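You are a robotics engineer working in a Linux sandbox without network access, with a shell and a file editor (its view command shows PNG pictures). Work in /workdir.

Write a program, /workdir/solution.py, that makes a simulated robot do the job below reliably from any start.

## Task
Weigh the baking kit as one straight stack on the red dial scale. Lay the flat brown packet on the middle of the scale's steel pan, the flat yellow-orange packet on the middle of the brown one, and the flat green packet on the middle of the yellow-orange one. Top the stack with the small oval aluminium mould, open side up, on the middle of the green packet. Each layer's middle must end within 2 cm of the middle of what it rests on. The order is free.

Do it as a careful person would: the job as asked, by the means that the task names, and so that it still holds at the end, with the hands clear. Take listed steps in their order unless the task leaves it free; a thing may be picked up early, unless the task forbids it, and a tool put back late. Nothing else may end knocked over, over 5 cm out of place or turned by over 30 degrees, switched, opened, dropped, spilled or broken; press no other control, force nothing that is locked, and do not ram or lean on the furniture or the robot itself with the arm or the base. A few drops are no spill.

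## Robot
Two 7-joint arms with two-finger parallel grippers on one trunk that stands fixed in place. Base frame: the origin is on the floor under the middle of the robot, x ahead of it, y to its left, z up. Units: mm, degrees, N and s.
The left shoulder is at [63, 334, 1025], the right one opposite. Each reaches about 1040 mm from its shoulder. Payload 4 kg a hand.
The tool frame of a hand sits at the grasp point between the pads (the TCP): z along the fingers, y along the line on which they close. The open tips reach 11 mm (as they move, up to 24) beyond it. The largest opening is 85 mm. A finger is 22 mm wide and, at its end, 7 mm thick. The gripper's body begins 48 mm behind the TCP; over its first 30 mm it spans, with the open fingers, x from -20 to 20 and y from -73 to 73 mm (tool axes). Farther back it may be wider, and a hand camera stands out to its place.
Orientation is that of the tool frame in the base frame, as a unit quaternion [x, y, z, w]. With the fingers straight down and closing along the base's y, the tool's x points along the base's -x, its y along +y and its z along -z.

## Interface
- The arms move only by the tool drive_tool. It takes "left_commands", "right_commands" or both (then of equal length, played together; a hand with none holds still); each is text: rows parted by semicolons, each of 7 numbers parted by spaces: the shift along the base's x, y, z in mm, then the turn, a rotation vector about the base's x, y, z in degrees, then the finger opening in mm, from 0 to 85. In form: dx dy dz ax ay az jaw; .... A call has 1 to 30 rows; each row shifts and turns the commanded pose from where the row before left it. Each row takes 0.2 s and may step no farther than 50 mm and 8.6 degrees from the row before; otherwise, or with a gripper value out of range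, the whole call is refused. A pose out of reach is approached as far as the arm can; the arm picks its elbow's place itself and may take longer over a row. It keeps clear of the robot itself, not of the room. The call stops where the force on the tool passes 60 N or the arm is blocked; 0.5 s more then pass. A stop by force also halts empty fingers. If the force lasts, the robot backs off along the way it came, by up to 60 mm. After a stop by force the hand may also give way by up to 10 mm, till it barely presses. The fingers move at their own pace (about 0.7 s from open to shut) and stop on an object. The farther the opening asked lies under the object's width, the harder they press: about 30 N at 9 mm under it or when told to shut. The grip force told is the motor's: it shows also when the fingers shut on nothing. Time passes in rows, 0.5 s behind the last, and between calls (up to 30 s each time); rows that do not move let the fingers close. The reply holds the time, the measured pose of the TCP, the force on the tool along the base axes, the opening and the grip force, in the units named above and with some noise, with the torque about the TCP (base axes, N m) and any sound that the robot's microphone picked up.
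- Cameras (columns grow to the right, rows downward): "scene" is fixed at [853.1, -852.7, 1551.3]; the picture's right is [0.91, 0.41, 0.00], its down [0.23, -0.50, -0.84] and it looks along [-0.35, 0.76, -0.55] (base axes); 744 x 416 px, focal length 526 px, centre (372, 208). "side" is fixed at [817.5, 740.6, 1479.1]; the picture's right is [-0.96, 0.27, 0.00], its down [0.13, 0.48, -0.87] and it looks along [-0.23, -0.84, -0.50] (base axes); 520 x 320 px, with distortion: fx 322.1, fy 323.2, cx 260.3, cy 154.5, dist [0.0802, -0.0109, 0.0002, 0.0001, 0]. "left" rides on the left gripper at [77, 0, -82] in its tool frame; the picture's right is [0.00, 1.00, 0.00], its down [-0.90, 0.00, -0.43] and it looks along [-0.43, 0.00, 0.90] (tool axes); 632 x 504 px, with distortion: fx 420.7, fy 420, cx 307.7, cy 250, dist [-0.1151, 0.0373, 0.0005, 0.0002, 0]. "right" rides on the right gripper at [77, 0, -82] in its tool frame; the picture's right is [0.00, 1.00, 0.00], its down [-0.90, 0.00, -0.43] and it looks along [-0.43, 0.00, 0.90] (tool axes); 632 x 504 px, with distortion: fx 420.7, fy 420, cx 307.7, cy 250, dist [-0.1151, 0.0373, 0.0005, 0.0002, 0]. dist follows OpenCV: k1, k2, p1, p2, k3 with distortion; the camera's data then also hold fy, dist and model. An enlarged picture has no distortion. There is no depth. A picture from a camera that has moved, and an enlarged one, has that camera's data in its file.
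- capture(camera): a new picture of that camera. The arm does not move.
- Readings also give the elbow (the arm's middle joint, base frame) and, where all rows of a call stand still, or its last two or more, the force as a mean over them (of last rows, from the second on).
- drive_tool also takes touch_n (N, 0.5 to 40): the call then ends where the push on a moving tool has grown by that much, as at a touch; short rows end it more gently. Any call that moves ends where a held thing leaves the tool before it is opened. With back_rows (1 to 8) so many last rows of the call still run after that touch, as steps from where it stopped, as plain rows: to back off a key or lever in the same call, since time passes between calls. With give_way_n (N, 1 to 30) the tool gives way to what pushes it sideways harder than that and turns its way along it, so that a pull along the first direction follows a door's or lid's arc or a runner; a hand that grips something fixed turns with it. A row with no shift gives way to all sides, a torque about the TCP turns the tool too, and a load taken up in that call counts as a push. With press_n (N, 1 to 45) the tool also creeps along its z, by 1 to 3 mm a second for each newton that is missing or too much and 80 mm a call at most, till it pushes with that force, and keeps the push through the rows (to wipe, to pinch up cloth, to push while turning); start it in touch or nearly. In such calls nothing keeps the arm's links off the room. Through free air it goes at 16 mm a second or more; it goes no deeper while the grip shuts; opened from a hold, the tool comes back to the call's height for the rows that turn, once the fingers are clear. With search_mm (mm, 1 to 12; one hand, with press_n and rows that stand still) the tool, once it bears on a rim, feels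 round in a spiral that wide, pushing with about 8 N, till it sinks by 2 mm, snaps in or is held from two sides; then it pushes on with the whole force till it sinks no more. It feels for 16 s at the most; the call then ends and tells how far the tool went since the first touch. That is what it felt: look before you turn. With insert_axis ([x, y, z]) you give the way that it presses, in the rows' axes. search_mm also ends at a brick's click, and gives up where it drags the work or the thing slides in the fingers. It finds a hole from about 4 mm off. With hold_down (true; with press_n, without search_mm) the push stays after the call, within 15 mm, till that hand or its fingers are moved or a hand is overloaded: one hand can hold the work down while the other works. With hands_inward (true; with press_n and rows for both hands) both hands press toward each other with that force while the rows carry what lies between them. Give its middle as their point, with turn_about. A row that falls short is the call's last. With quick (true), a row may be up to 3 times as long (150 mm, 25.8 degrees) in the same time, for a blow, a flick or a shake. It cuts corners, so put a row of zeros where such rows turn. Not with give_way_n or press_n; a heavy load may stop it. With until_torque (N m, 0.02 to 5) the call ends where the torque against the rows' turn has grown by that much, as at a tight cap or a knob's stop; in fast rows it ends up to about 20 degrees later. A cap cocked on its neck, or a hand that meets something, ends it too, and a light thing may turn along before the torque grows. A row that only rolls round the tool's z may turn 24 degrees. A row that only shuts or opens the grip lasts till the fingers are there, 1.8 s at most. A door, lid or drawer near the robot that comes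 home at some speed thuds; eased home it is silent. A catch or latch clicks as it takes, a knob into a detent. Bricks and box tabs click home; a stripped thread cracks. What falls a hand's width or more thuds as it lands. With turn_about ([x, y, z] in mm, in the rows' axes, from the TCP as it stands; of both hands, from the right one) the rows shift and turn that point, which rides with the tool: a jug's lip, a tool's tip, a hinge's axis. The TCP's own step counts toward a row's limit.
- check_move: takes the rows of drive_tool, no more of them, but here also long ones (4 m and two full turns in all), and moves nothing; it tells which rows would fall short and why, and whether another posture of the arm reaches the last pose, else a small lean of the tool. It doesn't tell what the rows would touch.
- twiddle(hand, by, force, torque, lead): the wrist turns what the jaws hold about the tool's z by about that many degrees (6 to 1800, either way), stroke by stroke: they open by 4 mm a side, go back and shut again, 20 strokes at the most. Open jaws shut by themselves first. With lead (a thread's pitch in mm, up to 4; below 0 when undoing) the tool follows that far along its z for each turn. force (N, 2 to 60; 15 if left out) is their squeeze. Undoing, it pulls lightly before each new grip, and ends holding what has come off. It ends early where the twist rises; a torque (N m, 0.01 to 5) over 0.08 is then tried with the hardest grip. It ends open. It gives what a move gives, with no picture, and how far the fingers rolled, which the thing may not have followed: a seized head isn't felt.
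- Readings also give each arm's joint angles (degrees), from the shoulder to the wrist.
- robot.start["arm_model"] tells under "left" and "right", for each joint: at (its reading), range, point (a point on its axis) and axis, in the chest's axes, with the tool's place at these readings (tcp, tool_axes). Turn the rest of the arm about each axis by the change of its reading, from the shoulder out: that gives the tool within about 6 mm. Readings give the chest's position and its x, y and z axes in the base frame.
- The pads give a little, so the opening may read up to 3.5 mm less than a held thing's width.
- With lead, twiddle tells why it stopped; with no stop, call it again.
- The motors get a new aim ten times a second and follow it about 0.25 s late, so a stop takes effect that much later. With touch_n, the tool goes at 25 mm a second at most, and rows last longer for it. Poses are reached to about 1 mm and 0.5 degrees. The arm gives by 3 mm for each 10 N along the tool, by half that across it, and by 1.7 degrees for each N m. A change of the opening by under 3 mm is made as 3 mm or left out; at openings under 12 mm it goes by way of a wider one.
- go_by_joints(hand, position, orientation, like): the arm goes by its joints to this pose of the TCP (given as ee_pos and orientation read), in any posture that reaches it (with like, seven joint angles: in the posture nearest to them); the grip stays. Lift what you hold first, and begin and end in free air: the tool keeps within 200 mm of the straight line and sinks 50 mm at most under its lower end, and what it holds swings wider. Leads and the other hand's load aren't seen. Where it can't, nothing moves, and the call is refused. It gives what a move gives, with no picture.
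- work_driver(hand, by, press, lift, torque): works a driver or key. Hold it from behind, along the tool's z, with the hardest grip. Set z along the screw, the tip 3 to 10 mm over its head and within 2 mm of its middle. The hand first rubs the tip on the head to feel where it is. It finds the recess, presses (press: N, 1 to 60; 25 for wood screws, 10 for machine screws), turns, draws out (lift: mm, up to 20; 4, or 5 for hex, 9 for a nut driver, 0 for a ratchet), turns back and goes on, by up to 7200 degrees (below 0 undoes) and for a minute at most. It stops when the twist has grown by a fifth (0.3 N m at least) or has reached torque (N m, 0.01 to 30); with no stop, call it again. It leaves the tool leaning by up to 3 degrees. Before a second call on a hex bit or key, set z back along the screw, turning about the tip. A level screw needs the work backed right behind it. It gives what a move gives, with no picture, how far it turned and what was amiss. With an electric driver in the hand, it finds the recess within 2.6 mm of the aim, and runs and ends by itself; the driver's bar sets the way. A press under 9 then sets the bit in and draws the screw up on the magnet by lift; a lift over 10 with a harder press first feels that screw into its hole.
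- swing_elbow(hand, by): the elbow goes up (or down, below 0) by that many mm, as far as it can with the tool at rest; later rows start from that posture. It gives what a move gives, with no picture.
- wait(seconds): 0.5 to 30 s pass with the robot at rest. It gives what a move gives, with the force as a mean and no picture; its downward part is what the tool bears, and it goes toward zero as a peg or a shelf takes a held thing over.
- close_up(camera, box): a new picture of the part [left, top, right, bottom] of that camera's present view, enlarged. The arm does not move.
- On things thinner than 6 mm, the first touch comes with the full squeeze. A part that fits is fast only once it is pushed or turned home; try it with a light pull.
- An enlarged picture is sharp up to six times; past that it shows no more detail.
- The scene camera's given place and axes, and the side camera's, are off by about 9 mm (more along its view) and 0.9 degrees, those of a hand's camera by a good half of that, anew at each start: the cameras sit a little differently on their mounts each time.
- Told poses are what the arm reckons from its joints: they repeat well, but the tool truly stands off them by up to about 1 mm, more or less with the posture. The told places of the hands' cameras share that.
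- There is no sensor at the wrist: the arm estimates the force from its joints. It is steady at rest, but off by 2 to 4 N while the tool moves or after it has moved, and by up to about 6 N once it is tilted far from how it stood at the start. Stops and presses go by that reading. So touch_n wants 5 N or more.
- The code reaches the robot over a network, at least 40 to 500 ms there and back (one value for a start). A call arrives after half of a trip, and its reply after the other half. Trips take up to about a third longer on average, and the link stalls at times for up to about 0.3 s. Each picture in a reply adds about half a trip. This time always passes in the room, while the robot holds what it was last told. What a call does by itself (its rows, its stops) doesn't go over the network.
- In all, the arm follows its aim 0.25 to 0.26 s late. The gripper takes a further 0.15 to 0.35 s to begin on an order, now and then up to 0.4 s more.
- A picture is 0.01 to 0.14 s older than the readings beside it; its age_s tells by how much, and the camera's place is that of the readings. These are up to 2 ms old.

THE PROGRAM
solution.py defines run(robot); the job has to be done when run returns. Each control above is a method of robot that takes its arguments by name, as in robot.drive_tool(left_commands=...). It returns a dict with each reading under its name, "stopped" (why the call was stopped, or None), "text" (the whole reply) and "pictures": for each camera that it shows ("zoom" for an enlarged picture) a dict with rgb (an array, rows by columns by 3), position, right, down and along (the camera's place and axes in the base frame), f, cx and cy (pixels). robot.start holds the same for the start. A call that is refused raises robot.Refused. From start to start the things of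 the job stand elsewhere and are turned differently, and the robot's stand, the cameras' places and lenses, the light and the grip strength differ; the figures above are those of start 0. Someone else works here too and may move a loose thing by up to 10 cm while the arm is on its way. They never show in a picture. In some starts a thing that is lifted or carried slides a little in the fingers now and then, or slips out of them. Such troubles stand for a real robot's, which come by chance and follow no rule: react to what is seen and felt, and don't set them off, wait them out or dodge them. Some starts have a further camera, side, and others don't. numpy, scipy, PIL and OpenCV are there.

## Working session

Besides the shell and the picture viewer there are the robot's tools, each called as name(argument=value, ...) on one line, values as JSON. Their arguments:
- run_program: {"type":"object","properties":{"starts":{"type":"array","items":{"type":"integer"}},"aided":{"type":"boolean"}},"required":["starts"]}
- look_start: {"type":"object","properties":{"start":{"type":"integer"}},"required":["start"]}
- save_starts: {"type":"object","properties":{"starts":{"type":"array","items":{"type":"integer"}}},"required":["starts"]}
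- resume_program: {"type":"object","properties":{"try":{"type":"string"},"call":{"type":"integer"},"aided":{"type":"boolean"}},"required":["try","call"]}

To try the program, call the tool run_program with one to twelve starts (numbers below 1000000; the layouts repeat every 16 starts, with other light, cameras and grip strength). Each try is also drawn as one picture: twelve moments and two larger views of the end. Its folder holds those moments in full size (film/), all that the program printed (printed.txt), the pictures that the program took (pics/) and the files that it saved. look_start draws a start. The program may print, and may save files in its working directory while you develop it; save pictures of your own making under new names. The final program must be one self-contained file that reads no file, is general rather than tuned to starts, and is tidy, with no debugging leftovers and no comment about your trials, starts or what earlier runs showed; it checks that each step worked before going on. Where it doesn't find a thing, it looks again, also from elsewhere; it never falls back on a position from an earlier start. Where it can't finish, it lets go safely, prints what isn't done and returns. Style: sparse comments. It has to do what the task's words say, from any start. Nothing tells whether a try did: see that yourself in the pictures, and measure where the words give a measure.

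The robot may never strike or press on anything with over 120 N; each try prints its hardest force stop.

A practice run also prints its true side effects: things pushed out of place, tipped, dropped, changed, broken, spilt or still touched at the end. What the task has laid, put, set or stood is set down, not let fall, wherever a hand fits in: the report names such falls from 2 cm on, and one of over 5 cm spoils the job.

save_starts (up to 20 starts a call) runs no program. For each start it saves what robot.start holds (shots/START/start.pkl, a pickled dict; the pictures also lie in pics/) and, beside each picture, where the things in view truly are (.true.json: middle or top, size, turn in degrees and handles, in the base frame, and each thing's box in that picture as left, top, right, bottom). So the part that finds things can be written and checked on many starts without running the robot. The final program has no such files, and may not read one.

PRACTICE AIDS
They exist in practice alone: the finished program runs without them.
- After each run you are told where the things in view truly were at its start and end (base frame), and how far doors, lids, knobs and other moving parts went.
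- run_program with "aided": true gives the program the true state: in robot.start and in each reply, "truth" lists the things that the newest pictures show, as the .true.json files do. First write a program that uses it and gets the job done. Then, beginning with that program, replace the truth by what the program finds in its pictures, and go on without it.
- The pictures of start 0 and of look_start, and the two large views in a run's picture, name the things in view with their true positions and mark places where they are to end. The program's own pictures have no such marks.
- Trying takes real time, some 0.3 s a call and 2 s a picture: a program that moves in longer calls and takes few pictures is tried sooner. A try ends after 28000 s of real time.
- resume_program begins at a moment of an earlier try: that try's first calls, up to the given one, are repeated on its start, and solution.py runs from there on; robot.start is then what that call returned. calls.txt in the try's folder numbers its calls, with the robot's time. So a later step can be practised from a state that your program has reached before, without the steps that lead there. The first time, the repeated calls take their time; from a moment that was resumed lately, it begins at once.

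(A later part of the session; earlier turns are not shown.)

```bash
cd /workdir && ls && wc -l src/*.py && cat mk.sh && cat src/a_head.py
```

```text
__pycache__
cal.pkl
data.py
drops.py
dump.py
ed.py
ev.sh
lib.py
looks.py
m1.py
m2.py
mk.sh
mont.py
pics
runs
shots
solution.py
src
src_v1
src_v2
start0
t_base.py
t_cal.py
t_col.py
t_col2.py
t_col3.py
t_col4.py
t_col5.py
t_find.py
t_floor.py
t_foot.py
t_hunt.py
t_hunt2.py
t_hunt3.py
t_like.py
t_model.py
t_mould.py
t_ov.py
t_plan.py
t_plan2.py
t_prof.py
t_see.py
t_size.py
v
  189 src/a_head.py
  160 src/b_cam.py
  314 src/c_see.py
  369 src/d_plan.py
  525 src/e_job.py
   15 src/x_exp.py
   72 src/y_collect.py
   53 src/y_drop.py
   14 src/y_resume.py
   75 src/z_dev.py
 1786 total
#!/bin/sh
cd /workdir
case "$1" in
final) cat src/[a-e]_*.py > solution.py;;
drop) cat src/[a-e]_*.py src/z_dev.py src/y_drop.py > solution.py;;
resume) (cat src/[a-e]_*.py src/z_dev.py src/y_resume.py; echo "STACKED, K, AT = $2") > solution.py;;
*) cat src/[a-e]_*.py src/z_dev.py > solution.py;;
esac
python3 -m py_compile solution.py
"""Stack three packets and the oval mould on the pan of the dial scale."""
import contextlib
import copy
import heapq
import itertools
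import math
from dataclasses import dataclass, replace

import cv2
import numpy as np
from scipy.optimize import least_squares
from scipy.spatial.transform import Rotation

HANDS = ('right', 'left')
SIDE = {'right': -1, 'left': 1}
PACKETS = ('brown packet', 'yellow packet', 'green packet')
MOULD = 'mould'
LAYERS = PACKETS + (MOULD,)

# Sizes of the things, in mm and degrees.
PACKET_WIDTH, PACKET_HEIGHT = 55.0, 12.4
MOULD_RIM, MOULD_BASE, MOULD_HEIGHT = (65.8, 45.5), (54.0, 36.5), 37.0
SCALE_HALF, PAN_HALF, PAN_FLOOR, PAN_RIM = (75.0, 83.0, 95.0), (84.4, 99.6), 200.0, 215.0
BASKET_HALF, BASKET_RIM, BASKET_FLOOR = (184.0, 112.0), 70.0, 18.0
WORK_AREA = ((400, 1020), (-750, 750))

# The arm: shoulder to elbow, elbow to wrist, wrist to TCP.
UPPER_ARM, FOREARM, TOOL = 420.8, 314.3, 309.5
SHOULDER = np.array([63.0, 334.0, 0.0])
READY_JOINTS = [0, 20, 0, 90, 0, 50, 0]


class Trouble(Exception):
    """A step did not work; the job looks again and tries anew."""


class Lost(Exception):
    """A thing is nowhere to be seen; the job cannot go on."""


# ---------------------------------------------------------------- geometry

def wrap(angle, period=360.0):
    return (angle + period / 2) % period - period / 2


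def direction(angle):
    return np.array([math.cos(math.radians(angle)), math.sin(math.radians(angle)), 0.0])


def spin(axis, angle):
    return Rotation.from_euler(axis, angle, degrees=True).as_matrix()


def turned(rotation_vector):
    return Rotation.from_rotvec(rotation_vector, degrees=True).as_matrix()


def axes_of(pose):
    """Tool axes of poses [x, y, z, heading, tilt, roll].

    The fingers lean by tilt from straight down toward heading, with the camera on top,
    and the whole is rolled about the heading.
    """
    h, t, r = np.moveaxis(np.radians(np.asarray(pose, float)[..., 3:]), -1, 0)
    zero = np.zeros_like(h)
    ahead = np.stack([np.cos(h), np.sin(h), zero], -1)
    level = np.stack([-np.sin(h), np.cos(h), zero], -1)
    up = np.array([0, 0, 1.0]) * np.cos(r)[..., None] - level * np.sin(r)[..., None]
    x = ahead * np.cos(t)[..., None] + up * np.sin(t)[..., None]
    z = ahead * np.sin(t)[..., None] - up * np.cos(t)[..., None]
    return np.stack([x, np.cross(z, x), z], -1)


def tip_reach(opening):
    """How far the fingertips lie beyond the TCP; they advance as the jaws close."""
    return 11 + 57.15 * (np.sqrt(1 - (opening / 114.3 - 0.092) ** 2) - 0.758)


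def tip_corner(opening, tilt):
    """How far the lowest corner of a tilted fingertip lies ahead of the TCP, and how far below it."""
    sin, cos, edge = math.sin(math.radians(tilt)), math.cos(math.radians(tilt)), 11 * np.sign(tilt)
    return tip_reach(opening) * sin - edge * cos, tip_reach(opening) * cos + edge * sin


def rounded_box(a, b, radius, count):
    t = np.radians(np.linspace(0, 90, 12))
    arc = np.c_[a - radius + radius * np.cos(t), b - radius + radius * np.sin(t)]
    loop = np.vstack([arc, arc[::-1] * (-1, 1), -arc, arc[::-1] * (1, -1), arc[:1]])
    run = np.r_[0, np.cumsum(np.linalg.norm(np.diff(loop, axis=0), axis=1))]
    at = np.linspace(0, run[-1], count, endpoint=False)
    return np.c_[np.interp(at, run, loop[:, 0]), np.interp(at, run, loop[:, 1])]


def ellipse(a, b, count):
    t = np.linspace(0, 2 * np.pi, count, endpoint=False)
    return np.c_[a * np.cos(t), b * np.sin(t)]


def lifted(points, height):
    return np.c_[points, np.full(len(points), height)]


def hull_of(name):
    if name == MOULD:
        return np.vstack([lifted(ellipse(*MOULD_BASE, 24), 0), lifted(ellipse(*MOULD_RIM, 24), MOULD_HEIGHT)])
    return np.array(list(itertools.product((-41.5, 41.5), (-27.5, 27.5), (0, PACKET_HEIGHT))))


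@dataclass
class Thing:
    """Where a thing is: the middle of its underside, and its axes."""
    name: str
    pos: np.ndarray
    axes: np.ndarray
    score: float = 1.0

    @property
    def yaw(self):
        return math.degrees(math.atan2(self.axes[1, 0], self.axes[0, 0]))

    @property
    def lean(self):
        return math.degrees(math.acos(np.clip(self.axes[2, 2], -1, 1)))

    @property
    def middle(self):
        return self.world((0, 0, hull_of(self.name)[:, 2].mean()))

    @property
    def lowest(self):
        return self.world(hull_of(self.name))[:, 2].min()

    def world(self, points):
        return np.asarray(points, float) @ self.axes.T + self.pos

    def away(self, other):
        return float(np.linalg.norm(self.pos[:2] - other.pos[:2]))

    def spun(self, angle):
        return replace(self, axes=self.axes @ spin('z', angle))

    def ends_like(self, other):
        return self if self.axes[:, 0] @ other.axes[:, 0] > 0 else self.spun(180)


def flat(name, pos, yaw, score=1.0):
    return Thing(name, np.array(pos, float), spin('z', yaw), score)


def pose_of(pos, axes):
    x, y, z = np.moveaxis(axes, -1, 0)
    ahead = np.cross((0, 0, 1.0), y)
    heading = np.arctan2(ahead[..., 1], ahead[..., 0])
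    tilt = np.arctan2((z * ahead).sum(-1), (x * ahead).sum(-1))
    roll = np.arcsin(np.clip(-y[..., 2], -1, 1))
    return np.concatenate([pos, np.degrees(np.stack([heading, tilt, roll], -1))], -1)


def in_tool(thing, pose):
    axes = axes_of(pose)
    return replace(thing, pos=(thing.pos - pose[:3]) @ axes, axes=axes.T @ thing.axes)


def in_room(held, pose):
    axes = axes_of(pose)
    return replace(held, pos=pose[:3] + axes @ held.pos, axes=axes @ held.axes)


def placed(grips, thing):
    """The hand's poses for grips on a thing."""
    return pose_of(thing.world(grips['pos']), thing.axes @ grips['axes'])


def raised(pose, height):
    return pose + (0, 0, height, 0, 0, 0)


def backed(pose, distance, lengthwise=False):
    """Away from a pose: along the fingers, or else upward, leaning the way that they are rolled."""
    way = axes_of(pose * (1, 1, 1, 1, lengthwise, 1))[..., 2]
    return pose - distance * np.concatenate([way, 0 * way], -1)


def between(start, end, pace):
    """Poses along a straight move, at most pace mm and pace / 5 degrees apart."""
    change = end - start
    turn = math.hypot(abs(change[3]) + abs(change[5]), change[4])
    return np.linspace(start, end, 1 + max(1, math.ceil(max(np.linalg.norm(change[:3]), 5 * turn) / pace)))
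```

```bash
cd /workdir && cat src/e_job.py
```

```text
# ---------------------------------------------------------------- the arms

class Arms:
    """Moves, grips and pictures of the two hands."""

    def __init__(self, robot):
        self.robot, self.state = robot, robot.start
        self.jaw = dict.fromkeys(HANDS, 85.0)
        self.corrections = dict.fromkeys(HANDS, ())

    def pose(self, hand):
        return pose_of(self.state[hand + '_ee_pos'], Rotation.from_quat(self.state[hand + '_orientation']).as_matrix())

    def width(self, hand):
        return self.state[hand + '_width']

    def wound(self, hand):
        joints = self.state[hand + '_joint angles']
        return joints[1] < -20 or max(map(abs, joints)) > 155

    def look(self, hand):
        picture = self.robot.capture(camera=hand)['pictures'][hand]
        return View(picture, hand, self.width(hand), *self.corrections[hand])

    def commands(self, hand, rows):
        return {hand + '_commands': '; '.join(' '.join(f'{v:.3f}' for v in (*row, self.jaw[hand])) for row in rows)}

    def drive(self, hand, poses, pace, **options):
        """Go through poses in straight lines; return why the arm stopped, if it did."""
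        rows = []
        for start, end in itertools.pairwise([self.pose(hand), *poses]):
            path = between(start, end, pace)
            axes = Rotation.from_matrix(axes_of(path))
            rows += [*np.c_[np.diff(path[:, :3], axis=0), (axes[1:] * axes[:-1].inv()).as_rotvec(degrees=True)], np.zeros(6)]
        for first in range(0, len(rows) - 1, 30):
            commands = self.commands(hand, rows[:-1][first:first + 30])
            if pace > 20 and 'fall short' in self.robot.check_move(**commands)['text']:
                return 'out of reach'
            self.state = self.robot.drive_tool(**commands, **options)
            if self.state['stopped']:
                return self.state['stopped']
        return None

    def move(self, hand, poses, pace):
        for way in (poses, poses[-1:]):
            stopped = self.drive(hand, way, pace)
            miss = abs(self.pose(hand) - poses[-1]).max()
            if stopped or miss > 15:
                break
            if miss < 4:
                return
        raise Trouble(f'the {hand} hand did not get there: {stopped or "it fell short"}')

    def swing(self, hand, pose):
        """Go to a pose by the joints, in the arm's usual posture; tell whether there was a way."""
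        quaternion = Rotation.from_matrix(axes_of(pose)).as_quat()
        try:
            self.state = self.robot.go_by_joints(hand=hand, position=pose[:3].tolist(), orientation=quaternion.tolist(),
                                                 like=READY_JOINTS)
        except self.robot.Refused:
            return False
        return True

    def set_jaw(self, hand, opening):
        self.jaw[hand] = opening
        self.state = self.robot.drive_tool(**self.commands(hand, np.zeros((1, 6))))

    def open_to(self, hand, opening):
        if abs(self.width(hand) - opening) > 3:
            self.set_jaw(hand, opening)

    def feel(self, hand, pose, below):
        """Go to pose, and some way below it, until a touch; return how far short of pose that came, or None."""
        way, last = (self.pose(hand) - pose)[:3], np.inf
        for _ in range(4):
            if not self.drive(hand, [raised(pose, -below)], 3, touch_n=5.5):
                return None
            short = (self.pose(hand) - pose)[:3] @ way / np.linalg.norm(way)
            if short < 3 or last - short < 2:
                break
            last = short
        return short


# ---------------------------------------------------------------- the job

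PARK = (600, 470, 1240, 0, 22)
OVERVIEWS = [(470, 500, 1270, -35, 45), (560, 330, 1280, 0, 50), (540, 60, 1240, 40, 55), (640, 150, 1270, -30, 25)]
IN_FINGERS = np.array([15, 3, 6, 3, 12, 5.0])
WIDE = 74.0
CARRY = 26.0


def for_hand(hand, pose):
    return np.r_[pose, 0.0] * (1, SIDE[hand], 1, SIDE[hand], 1, 1)


def around(thing, distance):
    return [(v - distance, v + distance) for v in thing.pos[:2]]


class Job:
    def __init__(self, robot):
        self.arms, self.scene = Arms(robot), Scene(robot.start['chest position'])
        self.things = self.scene.things
        self.hand, self.held, self.grip = HANDS[0], None, None
        self.doubtful = set()

    # -- getting about

    def balls(self):
        hand = hand_balls(max(self.arms.jaw[self.hand], self.arms.width(self.hand)))
        return np.vstack([hand, load_balls(self.held)]) if self.held else hand

    def travel(self, hand, *poses):
        """Go to the first pose by a clear way, and straight on through the others."""
        if hand != self.hand:
            self.park()
            self.hand = hand
        start, path = self.arms.pose(hand), list(poses)
        if abs(poses[-1] - start).max() < 2:
            return
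        if self.scene.ground:
            path[:1] = self.scene.route(hand, start, poses[0], self.balls(), [self.held.name] if self.held else [])
        self.arms.move(hand, path, 26 if self.held else 40)

    def park(self):
        self.unwind()
        self.travel(self.hand, for_hand(self.hand, PARK))

    def unwind(self):
        """If the arm has drifted toward the end of a joint, raise it and swing it back to its usual posture."""
        hand, park = self.hand, for_hand(self.hand, PARK)
        if not self.arms.wound(hand):
            return
        high = park.copy()
        high[1] = np.clip(self.arms.pose(hand)[1], -abs(park[1]), abs(park[1]))
        for pose in (high, raised(self.arms.pose(hand), 120), park):
            with contextlib.suppress(Trouble):
                self.travel(hand, pose)
            if self.arms.pose(hand)[2] > park[2] - 50:
                if any(self.arms.swing(hand, goal) for goal in (high, park, for_hand(hand, OVERVIEWS[0]))):
                    return

    def lookouts(self, hand, point):
        """Poses from which the hand's camera sees a point from above, and aslant from different sides."""
        toward = point - self.scene.shoulder[hand]
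        bearing, obstacles = math.degrees(math.atan2(toward[1], toward[0])), self.scene.obstacles()
        steep, slanting = [(60, 190, 32), (60, 300, 32)], [(220, 200, 50), (170, 210, 42), (200, 330, 45), (130, 170, 45)]
        poses = []
        for turns, stances in (((0, 25, -25), steep + slanting), ((65, 45, 25), slanting), ((-65, -45, -25), slanting),
                               ((0, 12, -12), slanting)):
            options = np.array([np.r_[point - back * direction(bearing + turn) + (0, 0, up), bearing + turn, tilt, 0]
                                for turn in turns for back, up, tilt in stances])
            usable = (self.scene.strain(hand, options) < 15) & (obstacles.clearance(options, hand_balls(85)) > 40)
            poses += [pose for pose in options[usable] if all(math.dist(pose, other) > 60 for other in poses)][:1]
        return poses

    def look_round(self, hand, poses):
        """Views from as many of these poses as the arm gets to."""
        views = []
        for pose in poses:
            try:
                views.append(self.look_from(hand, pose))
            except Trouble:
                self.withdraw()
                self.unwind()
        return views

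    def look_from(self, hand, pose, opening=85.0):
        self.arms.jaw[hand] = min(opening, self.arms.jaw[hand])
        self.travel(hand, pose)
        self.arms.open_to(hand, opening)
        return self.arms.look(hand)

    # -- finding things

    def note(self, thing):
        """Keep a sighting, set level on the counter, in the basket or on the stack if that is where it rests."""
        scale, name = self.things.get('scale'), thing.name
        height = min(self.scene.floors(thing), key=lambda z: abs(z - thing.pos[2]))
        if name not in LAYERS or (abs(height - thing.pos[2]) < 5 and thing.lean < 6):
            thing = flat(name, (*thing.pos[:2], height), thing.yaw, thing.score)
        if name == 'scale' and scale and scale.away(thing) > 6:
            turn = spin('z', wrap(thing.yaw - scale.yaw, 180))
            for layer in [self.things[layer] for layer in LAYERS if self.scene.on_pan(layer)]:
                layer.pos, layer.axes = thing.pos + turn @ (layer.pos - scale.pos), turn @ layer.axes
        self.things[name] = thing
        self.doubtful.discard(name)

    def candidates(self, name, views, box):
        """Things of this shape that lie on the counter, in the basket or on the pan."""
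        level, count = self.scene.level, 4 if name in PACKETS else 1
        if name not in LAYERS:
            return sightings(name, views, level, box, lying(1))
        found = sightings(name, views, level + (12 if name == MOULD else 4), box, lying(10, 3), count)
        found += sightings(name, views, level + PAN_FLOOR + 18, around(self.things['scale'], 90), lying(14, 5), count)
        return sorted((thing for thing in found if thing.pos[2] > level - 6), key=lambda thing: -round(thing.score, 1))

    def relocate(self, name, view):
        """Measure a thing anew in a view, also if it has moved; tell whether it was there."""
        known = self.things[name]
        thing = fit(known, [view], lying(2, 2) if name in LAYERS else lying(1), 8)
        if thing.score < 1.1 * SHAPES[name].needed or name_by_colour(thing, view) != name:
            thing = next((t for t in self.candidates(name, [view], around(known, 170)) if t.name == name), None)
        if thing:
            self.note(thing)
        else:
            self.doubtful.add(name)
        return thing is not None

    def inspect(self, hand, name, pose, opening):
        """Look at a thing from just above a pose at it, so that the fingers hide little; tell whether it is there."""
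        obstacles = self.scene.obstacles()
        for up, back, jaw in ((0, 0, WIDE), (0, 40, WIDE), (0, 80, opening), (45, 0, WIDE), (55, 110, opening), (0, 0, opening)):
            above = backed(pose, HOVER + up) - np.r_[back * direction(pose[3]), 0, 0, 0]
            if np.isfinite(self.scene.strain(hand, above[None])) and obstacles.clearance(above[None], hand_balls(jaw)) > 8:
                break
        return self.relocate(name, self.look_from(hand, above, jaw))

    def overview(self):
        views = []
        for hand in sorted(HANDS, key=lambda hand: hand != self.hand):
            if self.scene.ground:
                self.park()
            self.hand = hand
            self.arms.swing(hand, for_hand(hand, OVERVIEWS[0]))
            views += self.look_round(hand, [for_hand(hand, pose) for pose in OVERVIEWS])
            self.park()
        return views

    def first_survey(self):
        """Look over the counter with both hands, and learn from the views how their cameras sit."""
        start = self.arms.robot.start['pictures']
        self.arms.swing('left', for_hand('left', OVERVIEWS[0]))
        views, points = self.overview(), []
        views += [View(start[hand], hand) for hand in HANDS if hand in start]
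        for hand in HANDS:
            own = [view for view in views if view.hand == hand]
            error, seen = calibrate(own)
            points.append(seen)
            self.arms.corrections[hand] = error, white_balance(own)
            for view in own:
                view.correct(*self.arms.corrections[hand])
        level = counter_height(np.vstack(points))
        scales = sightings('scale', views, level, WORK_AREA, lying(12)) if level else []
        if not scales:
            raise Trouble('the scale is not to be seen')
        packets = sightings(PACKETS[0], views, level, WORK_AREA, lying(12), 3)
        self.scene.level = float(np.median([level] + [thing.pos[2] for thing in scales + packets]))
        self.note(scales[0])
        self.take_stock(views, packets)

    def take_stock(self, views, packets):
        for thing in self.candidates('basket', views, WORK_AREA):
            self.note(thing)
        for thing in packets[::-1] + self.candidates(MOULD, views, self.scene.area())[:1]:
            self.note(thing)
        on_counter = [packet for packet in packets if packet.pos[2] < self.scene.level + 7]
        self.scene.ground = Ground(views, self.scene.level, on_counter)

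    def look_closely(self, point):
        """Views of a point from several sides; the other hand helps if the first gets to few of them."""
        views = []
        for hand in sorted(HANDS, key=lambda hand: (len(self.lookouts(hand, point)) < 3, hand != self.hand)):
            if len(views) < 3:
                views += self.look_round(hand, self.lookouts(hand, point))
        return views

    def guesses(self, name, views):
        """Where a thing may be by these views, the likeliest first; a score over 1 is a find."""
        scene, scale = self.scene, self.things['scale']
        if len(views) < 2:
            return []
        if name == 'scale':
            return [replace(thing, score=2) for thing in self.candidates(name, views, WORK_AREA)]
        found = hunt(name, views, around(scale, 100), scene.level + PAN_FLOOR, scale)
        found += hunt(name, [view.without(scale) for view in views], scene.area(), scene.level, scale)
        return sorted(found, key=lambda thing: -thing.score)

    def find_again(self, name):
        """Look for a thing near where it was, then where the views hint at it, and all over the counter."""
        scale, known = self.things['scale'], self.things.get(name)
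        corners = [scale.pos + offset for offset in ((-190, 0, 0), (0, 0, PAN_RIM), (-20, 220, 0), (-20, -220, 0))]
        hints, visited = [known.world(SHAPES[name].loop.mean(0))] if known else [], []
        for attempt in range(7):
            if attempt == (2 if known else 0):
                hints = [thing.middle for thing in self.guesses(name, self.overview())]
            point = next((p for p in hints + corners if all(math.dist(p, other) > 90 for other in visited)), None)
            if point is None:
                break
            visited.append(point)
            found = self.guesses(name, self.look_closely(point))
            if found and found[0].score > 1 and (found[0].lean < 6 or math.dist(found[0].middle, point) < 150):
                return self.note(found[0])
            hints = [thing.middle for thing in found[:1] if thing.score > 0.7] + hints
        raise Lost(f'the {name} is not to be seen')

    # -- handling

    def holds(self):
        return 2.5 < self.arms.width(self.hand) - self.arms.jaw[self.hand] < 15

    def check_hold(self):
        """See how the thing lies in the fingers now; return the view with that thing masked."""
        view, pose = self.arms.look(self.hand), self.arms.pose(self.hand)
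        expected = in_room(self.held, pose)
        guesses = [replace(expected, pos=expected.world((slide, 0, 0)), axes=expected.axes @ spin('y', pitch))
                   for slide, pitch in itertools.product((0, -12, 12), (0, -14, 14))]
        thing = max((fit(guess, [view], IN_FINGERS, 7) for guess in guesses), key=lambda t: round(t.score, 1))
        if not self.holds() or thing.score < 0.5:
            raise Trouble(f'the {thing.name} is not in the fingers as it was')
        self.held = in_tool(thing, pose)
        return view.without(thing)

    def grasp(self, move):
        hand, scene, thing, grip = move.hand, self.scene, move.thing, move.grip
        pose, lengthwise = placed(grip, thing), thing.lean > LEVEL_ENOUGH
        on_counter = thing.name in PACKETS and thing.lean < 1 and thing.pos[2] < scene.level + 3
        self.arms.move(hand, [backed(pose, 35, lengthwise)], 12)
        if on_counter:
            spare = tip_corner(grip['width'], pose[4])[1] - tip_corner(grip['opening'], pose[4])[1] + 1.2
            short = self.arms.feel(hand, raised(pose, -spare), 8)
        else:
            short = self.arms.feel(hand, pose, 0)
        if short is not None:
            if short > 6:
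                scene.failed.append(pose)
                raise Trouble(f'something is in the way at the {thing.name}')
            pose = backed(pose, short + (0 if on_counter else 2), lengthwise)
            self.arms.move(hand, [pose], 5)
            if on_counter:
                scene.set_level(scene.level + short)
                thing = replace(thing, pos=thing.pos + (0, 0, short))
        self.arms.set_jaw(hand, 0 if grip['width'] == WALL else grip['width'] - 6)
        if not self.holds():
            self.arms.set_jaw(hand, grip['opening'])
            self.arms.move(hand, [backed(pose, HOVER, lengthwise)], 10)
            raise Trouble(f'the fingers missed the {thing.name}')
        self.held, self.grip = in_tool(thing, pose), grip
        self.arms.move(hand, [raised(pose, HOVER)], 10)

    def laying_pose(self):
        """The pose that lays the held thing on its seat, as level as the arm can."""
        name, ways = self.held.name, layings(self.held, self.grip)
        ways = ways[ways['cost'] < 130]
        costs, turns = self.scene.stack_costs(self.hand, ways, name)
        if not np.isfinite(costs).any():
            raise Trouble(f'the {name} cannot reach the stack as it is held')
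        best = np.argmin(costs + ways['cost'])
        return placed(ways[best], self.scene.seat(name).spun(turns[best]))

    def let_go(self, lengthwise=False):
        """Ease off the push, so that nothing springs back against the opening fingers, and leave the thing."""
        pose = raised(self.arms.pose(self.hand), 3.5)
        self.arms.drive(self.hand, [pose], 5)
        thing, self.held = in_room(self.held, pose), None
        self.note(flat(thing.name, (*thing.middle[:2], thing.lowest), thing.yaw))
        self.doubtful.add(thing.name)
        self.arms.set_jaw(self.hand, self.grip['opening'])
        self.arms.move(self.hand, [backed(pose, HOVER, lengthwise)], 10)

    def stack(self):
        """Carry the held thing to the scale, look at what it is to rest on, and lay it there."""
        hand, name, scene = self.hand, self.held.name, self.scene
        pose = self.laying_pose()
        ahead = direction(pose[3])
        self.travel(hand, pose + np.r_[1.6 * (scene.seat(name).pos - pose[:3]) * (1, 1, 0) - 145 * ahead + (0, 0, 80), 0, 0, 0])
        view = self.check_hold()
        under = ['scale', *LAYERS[:LAYERS.index(name)][-1:]]
        if not all(self.relocate(other, view) for other in under) or scene.missing_layers()[0] != name:
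            raise Trouble('the stack is not as it was left')
        over = raised(self.laying_pose(), CARRY + (PAN_RIM - PAN_FLOOR) * (name == LAYERS[0]))
        self.travel(hand, over - np.r_[120 * ahead, 0, 0, 0], over)
        for _ in range(3):
            self.check_hold()
            pose = self.laying_pose()
            if abs(raised(pose, 14) - self.arms.pose(hand)).max() < 3:
                break
            self.arms.move(hand, [raised(pose, 14)], 8)
        if self.arms.feel(hand, pose, 22) is None or not self.holds():
            raise Trouble(f'the {name} did not come to rest')
        self.let_go()
        for view in self.look_round(hand, self.lookouts(hand, self.things[name].middle)[:1]):
            self.relocate('scale', view)
            self.relocate(name, view)

    def put_aside(self, *wished):
        """Set the held thing down by feel, as upright as can be, on a wished place or else on a free one nearby."""
        hand, scene, ways = self.hand, self.scene, layings(self.held, self.grip)
        places = itertools.chain(wished, scene.free_places(self.held.name, [self.arms.pose(hand)]))
        best, pose = np.inf, None
        for count, place in enumerate(itertools.islice(places, 300)):
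            if best < ways['cost'].min() + 30 + 2 * count:
                break
            for goal in (place, place.spun(180)):
                costs = scene.costs(hand, ways, goal, (), True) + ways['cost']
                if costs.min() < best:
                    best, way, pose = costs.min(), ways[costs.argmin()], placed(ways[costs.argmin()], goal)
        if pose is None:
            raise Trouble(f'there is no place for the {self.held.name}')
        self.travel(hand, raised(pose, HOVER))
        self.arms.feel(hand, pose, 22)
        self.let_go(way['cost'] > 4 * LEVEL_ENOUGH)
        if way['cost'] < 4 * LEVEL_ENOUGH:
            self.inspect(hand, place.name, pose, self.grip['opening'])

    def drag(self, move):
        hand, thing, pose = move.hand, move.thing, placed(move.grip, move.thing)
        self.arms.move(hand, [raised(pose, 20)], 12)
        short = self.arms.feel(hand, pose, 7)
        if short is None or short > 6:
            self.scene.failed.append(pose)
            raise Trouble(f'the fingers did not land on the {thing.name}')
        end = self.arms.pose(hand) + np.r_[(move.goal.pos - thing.pos)[:2], np.zeros(4)]
        self.arms.drive(hand, [self.arms.pose(hand), end], 8, press_n=7, insert_axis=[0, 0, -1])
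        end = self.arms.pose(hand)
        self.things[thing.name] = replace(thing, pos=thing.pos + np.r_[(end - pose)[:2], 0])
        self.arms.move(hand, [raised(end, HOVER)], 12)
        self.inspect(hand, thing.name, end, DRAG_OPENING)

    def approach(self, move):
        """Bring the hand over a thing; tell whether the thing still lies as the move supposes."""
        before, opening = move.thing, move.grip['opening']
        pose = placed(move.grip, before)
        if before.lean < 30:
            if not self.inspect(move.hand, before.name, pose, opening):
                return False
            move.thing = self.things[before.name].ends_like(before)
            if math.dist(move.thing.pos, before.pos) > 8 or abs(move.thing.axes - before.axes).max() > 0.1:
                return False
        self.doubtful.add(before.name)
        self.arms.open_to(move.hand, opening)
        self.travel(move.hand, backed(pose, HOVER, before.lean > LEVEL_ENOUGH))
        return True

    def advance(self, name, to_stack):
        """Bring a thing one move nearer to where it belongs."""
        self.doubtful.add(name)
        move = self.scene.plan(name, to_stack)
        try:
            if not self.approach(move):
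                return
        except Trouble:
            self.scene.failed.append(placed(move.grip, move.thing))
            raise
        if move.kind == 'drag':
            return self.drag(move)
        self.grasp(move)
        if move.kind == 'right':
            return self.put_aside()
        self.check_hold()
        return self.stack() if move.kind == 'stack' else self.put_aside(move.goal)

    def withdraw(self):
        """After trouble: note a thing that has left the fingers, and get the hand into free air."""
        pose, scene = self.arms.pose(self.hand), self.scene
        if self.held:
            self.arms.set_jaw(self.hand, self.arms.jaw[self.hand])
        if self.held and not self.holds():
            thing, self.held = in_room(self.held, pose), None
            over_pan = thing.away(self.things['scale']) < PAN_HALF[0] and thing.pos[2] > scene.level + PAN_FLOOR - 20
            self.things[thing.name] = flat(thing.name, (*thing.pos[:2], scene.level + PAN_FLOOR * over_pan), thing.yaw)
            self.doubtful.add(thing.name)
            self.arms.set_jaw(self.hand, self.grip['opening'])
        if scene.ground and scene.obstacles([self.held.name] if self.held else []).clearance(pose[None], self.balls()) < 15:
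            self.arms.drive(self.hand, [raised(pose, HOVER)], 10)

    def step(self):
        """Do the next thing that is needed; tell whether the job is done."""
        if not self.scene.ground:
            return self.first_survey()
        if self.held:
            return self.put_aside()
        self.unwind()
        todo = self.scene.missing_layers()
        unsure = [name for name in ('scale', *LAYERS) if name in self.doubtful or name not in self.things]
        if unsure:
            return self.find_again(unsure[0])
        if not todo:
            return True
        in_the_way = [name for name in todo[1:] if self.scene.on_pan(name)]
        if in_the_way:
            return self.advance(max(in_the_way, key=lambda name: self.things[name].pos[2]), False)
        return self.advance(todo[0], True)

    def work(self):
        """Step on until the job is done, or until trouble keeps coming; tell whether it is done."""
        troubles, in_a_row = (Trouble, self.arms.robot.Refused), 0
        for _ in range(60):
            try:
                if self.step():
                    return True
                in_a_row = 0
            except Lost as lost:
                print(f'Giving up: {lost}')
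                break
            except troubles as trouble:
                print(f'Trouble: {trouble}')
                in_a_row += 1
                with contextlib.suppress(*troubles):
                    self.withdraw()
                if in_a_row > 5:
                    break
        return False

    def finish(self):
        """Set down whatever is still held, and take the hands away."""
        with contextlib.suppress(Trouble, self.arms.robot.Refused):
            if self.held:
                self.arms.feel(self.hand, np.r_[self.arms.pose(self.hand)[:2], self.scene.level, self.arms.pose(self.hand)[3:]], 0)
                self.let_go()
            self.park()


def run(robot):
    job = Job(robot)
    done = job.work()
    job.finish()
    if done:
        print('Done: the packets and the mould are stacked on the scale.')
    else:
        print('Not done: ' + (', '.join(job.scene.missing_layers()) or 'the last check of the stack'))
```

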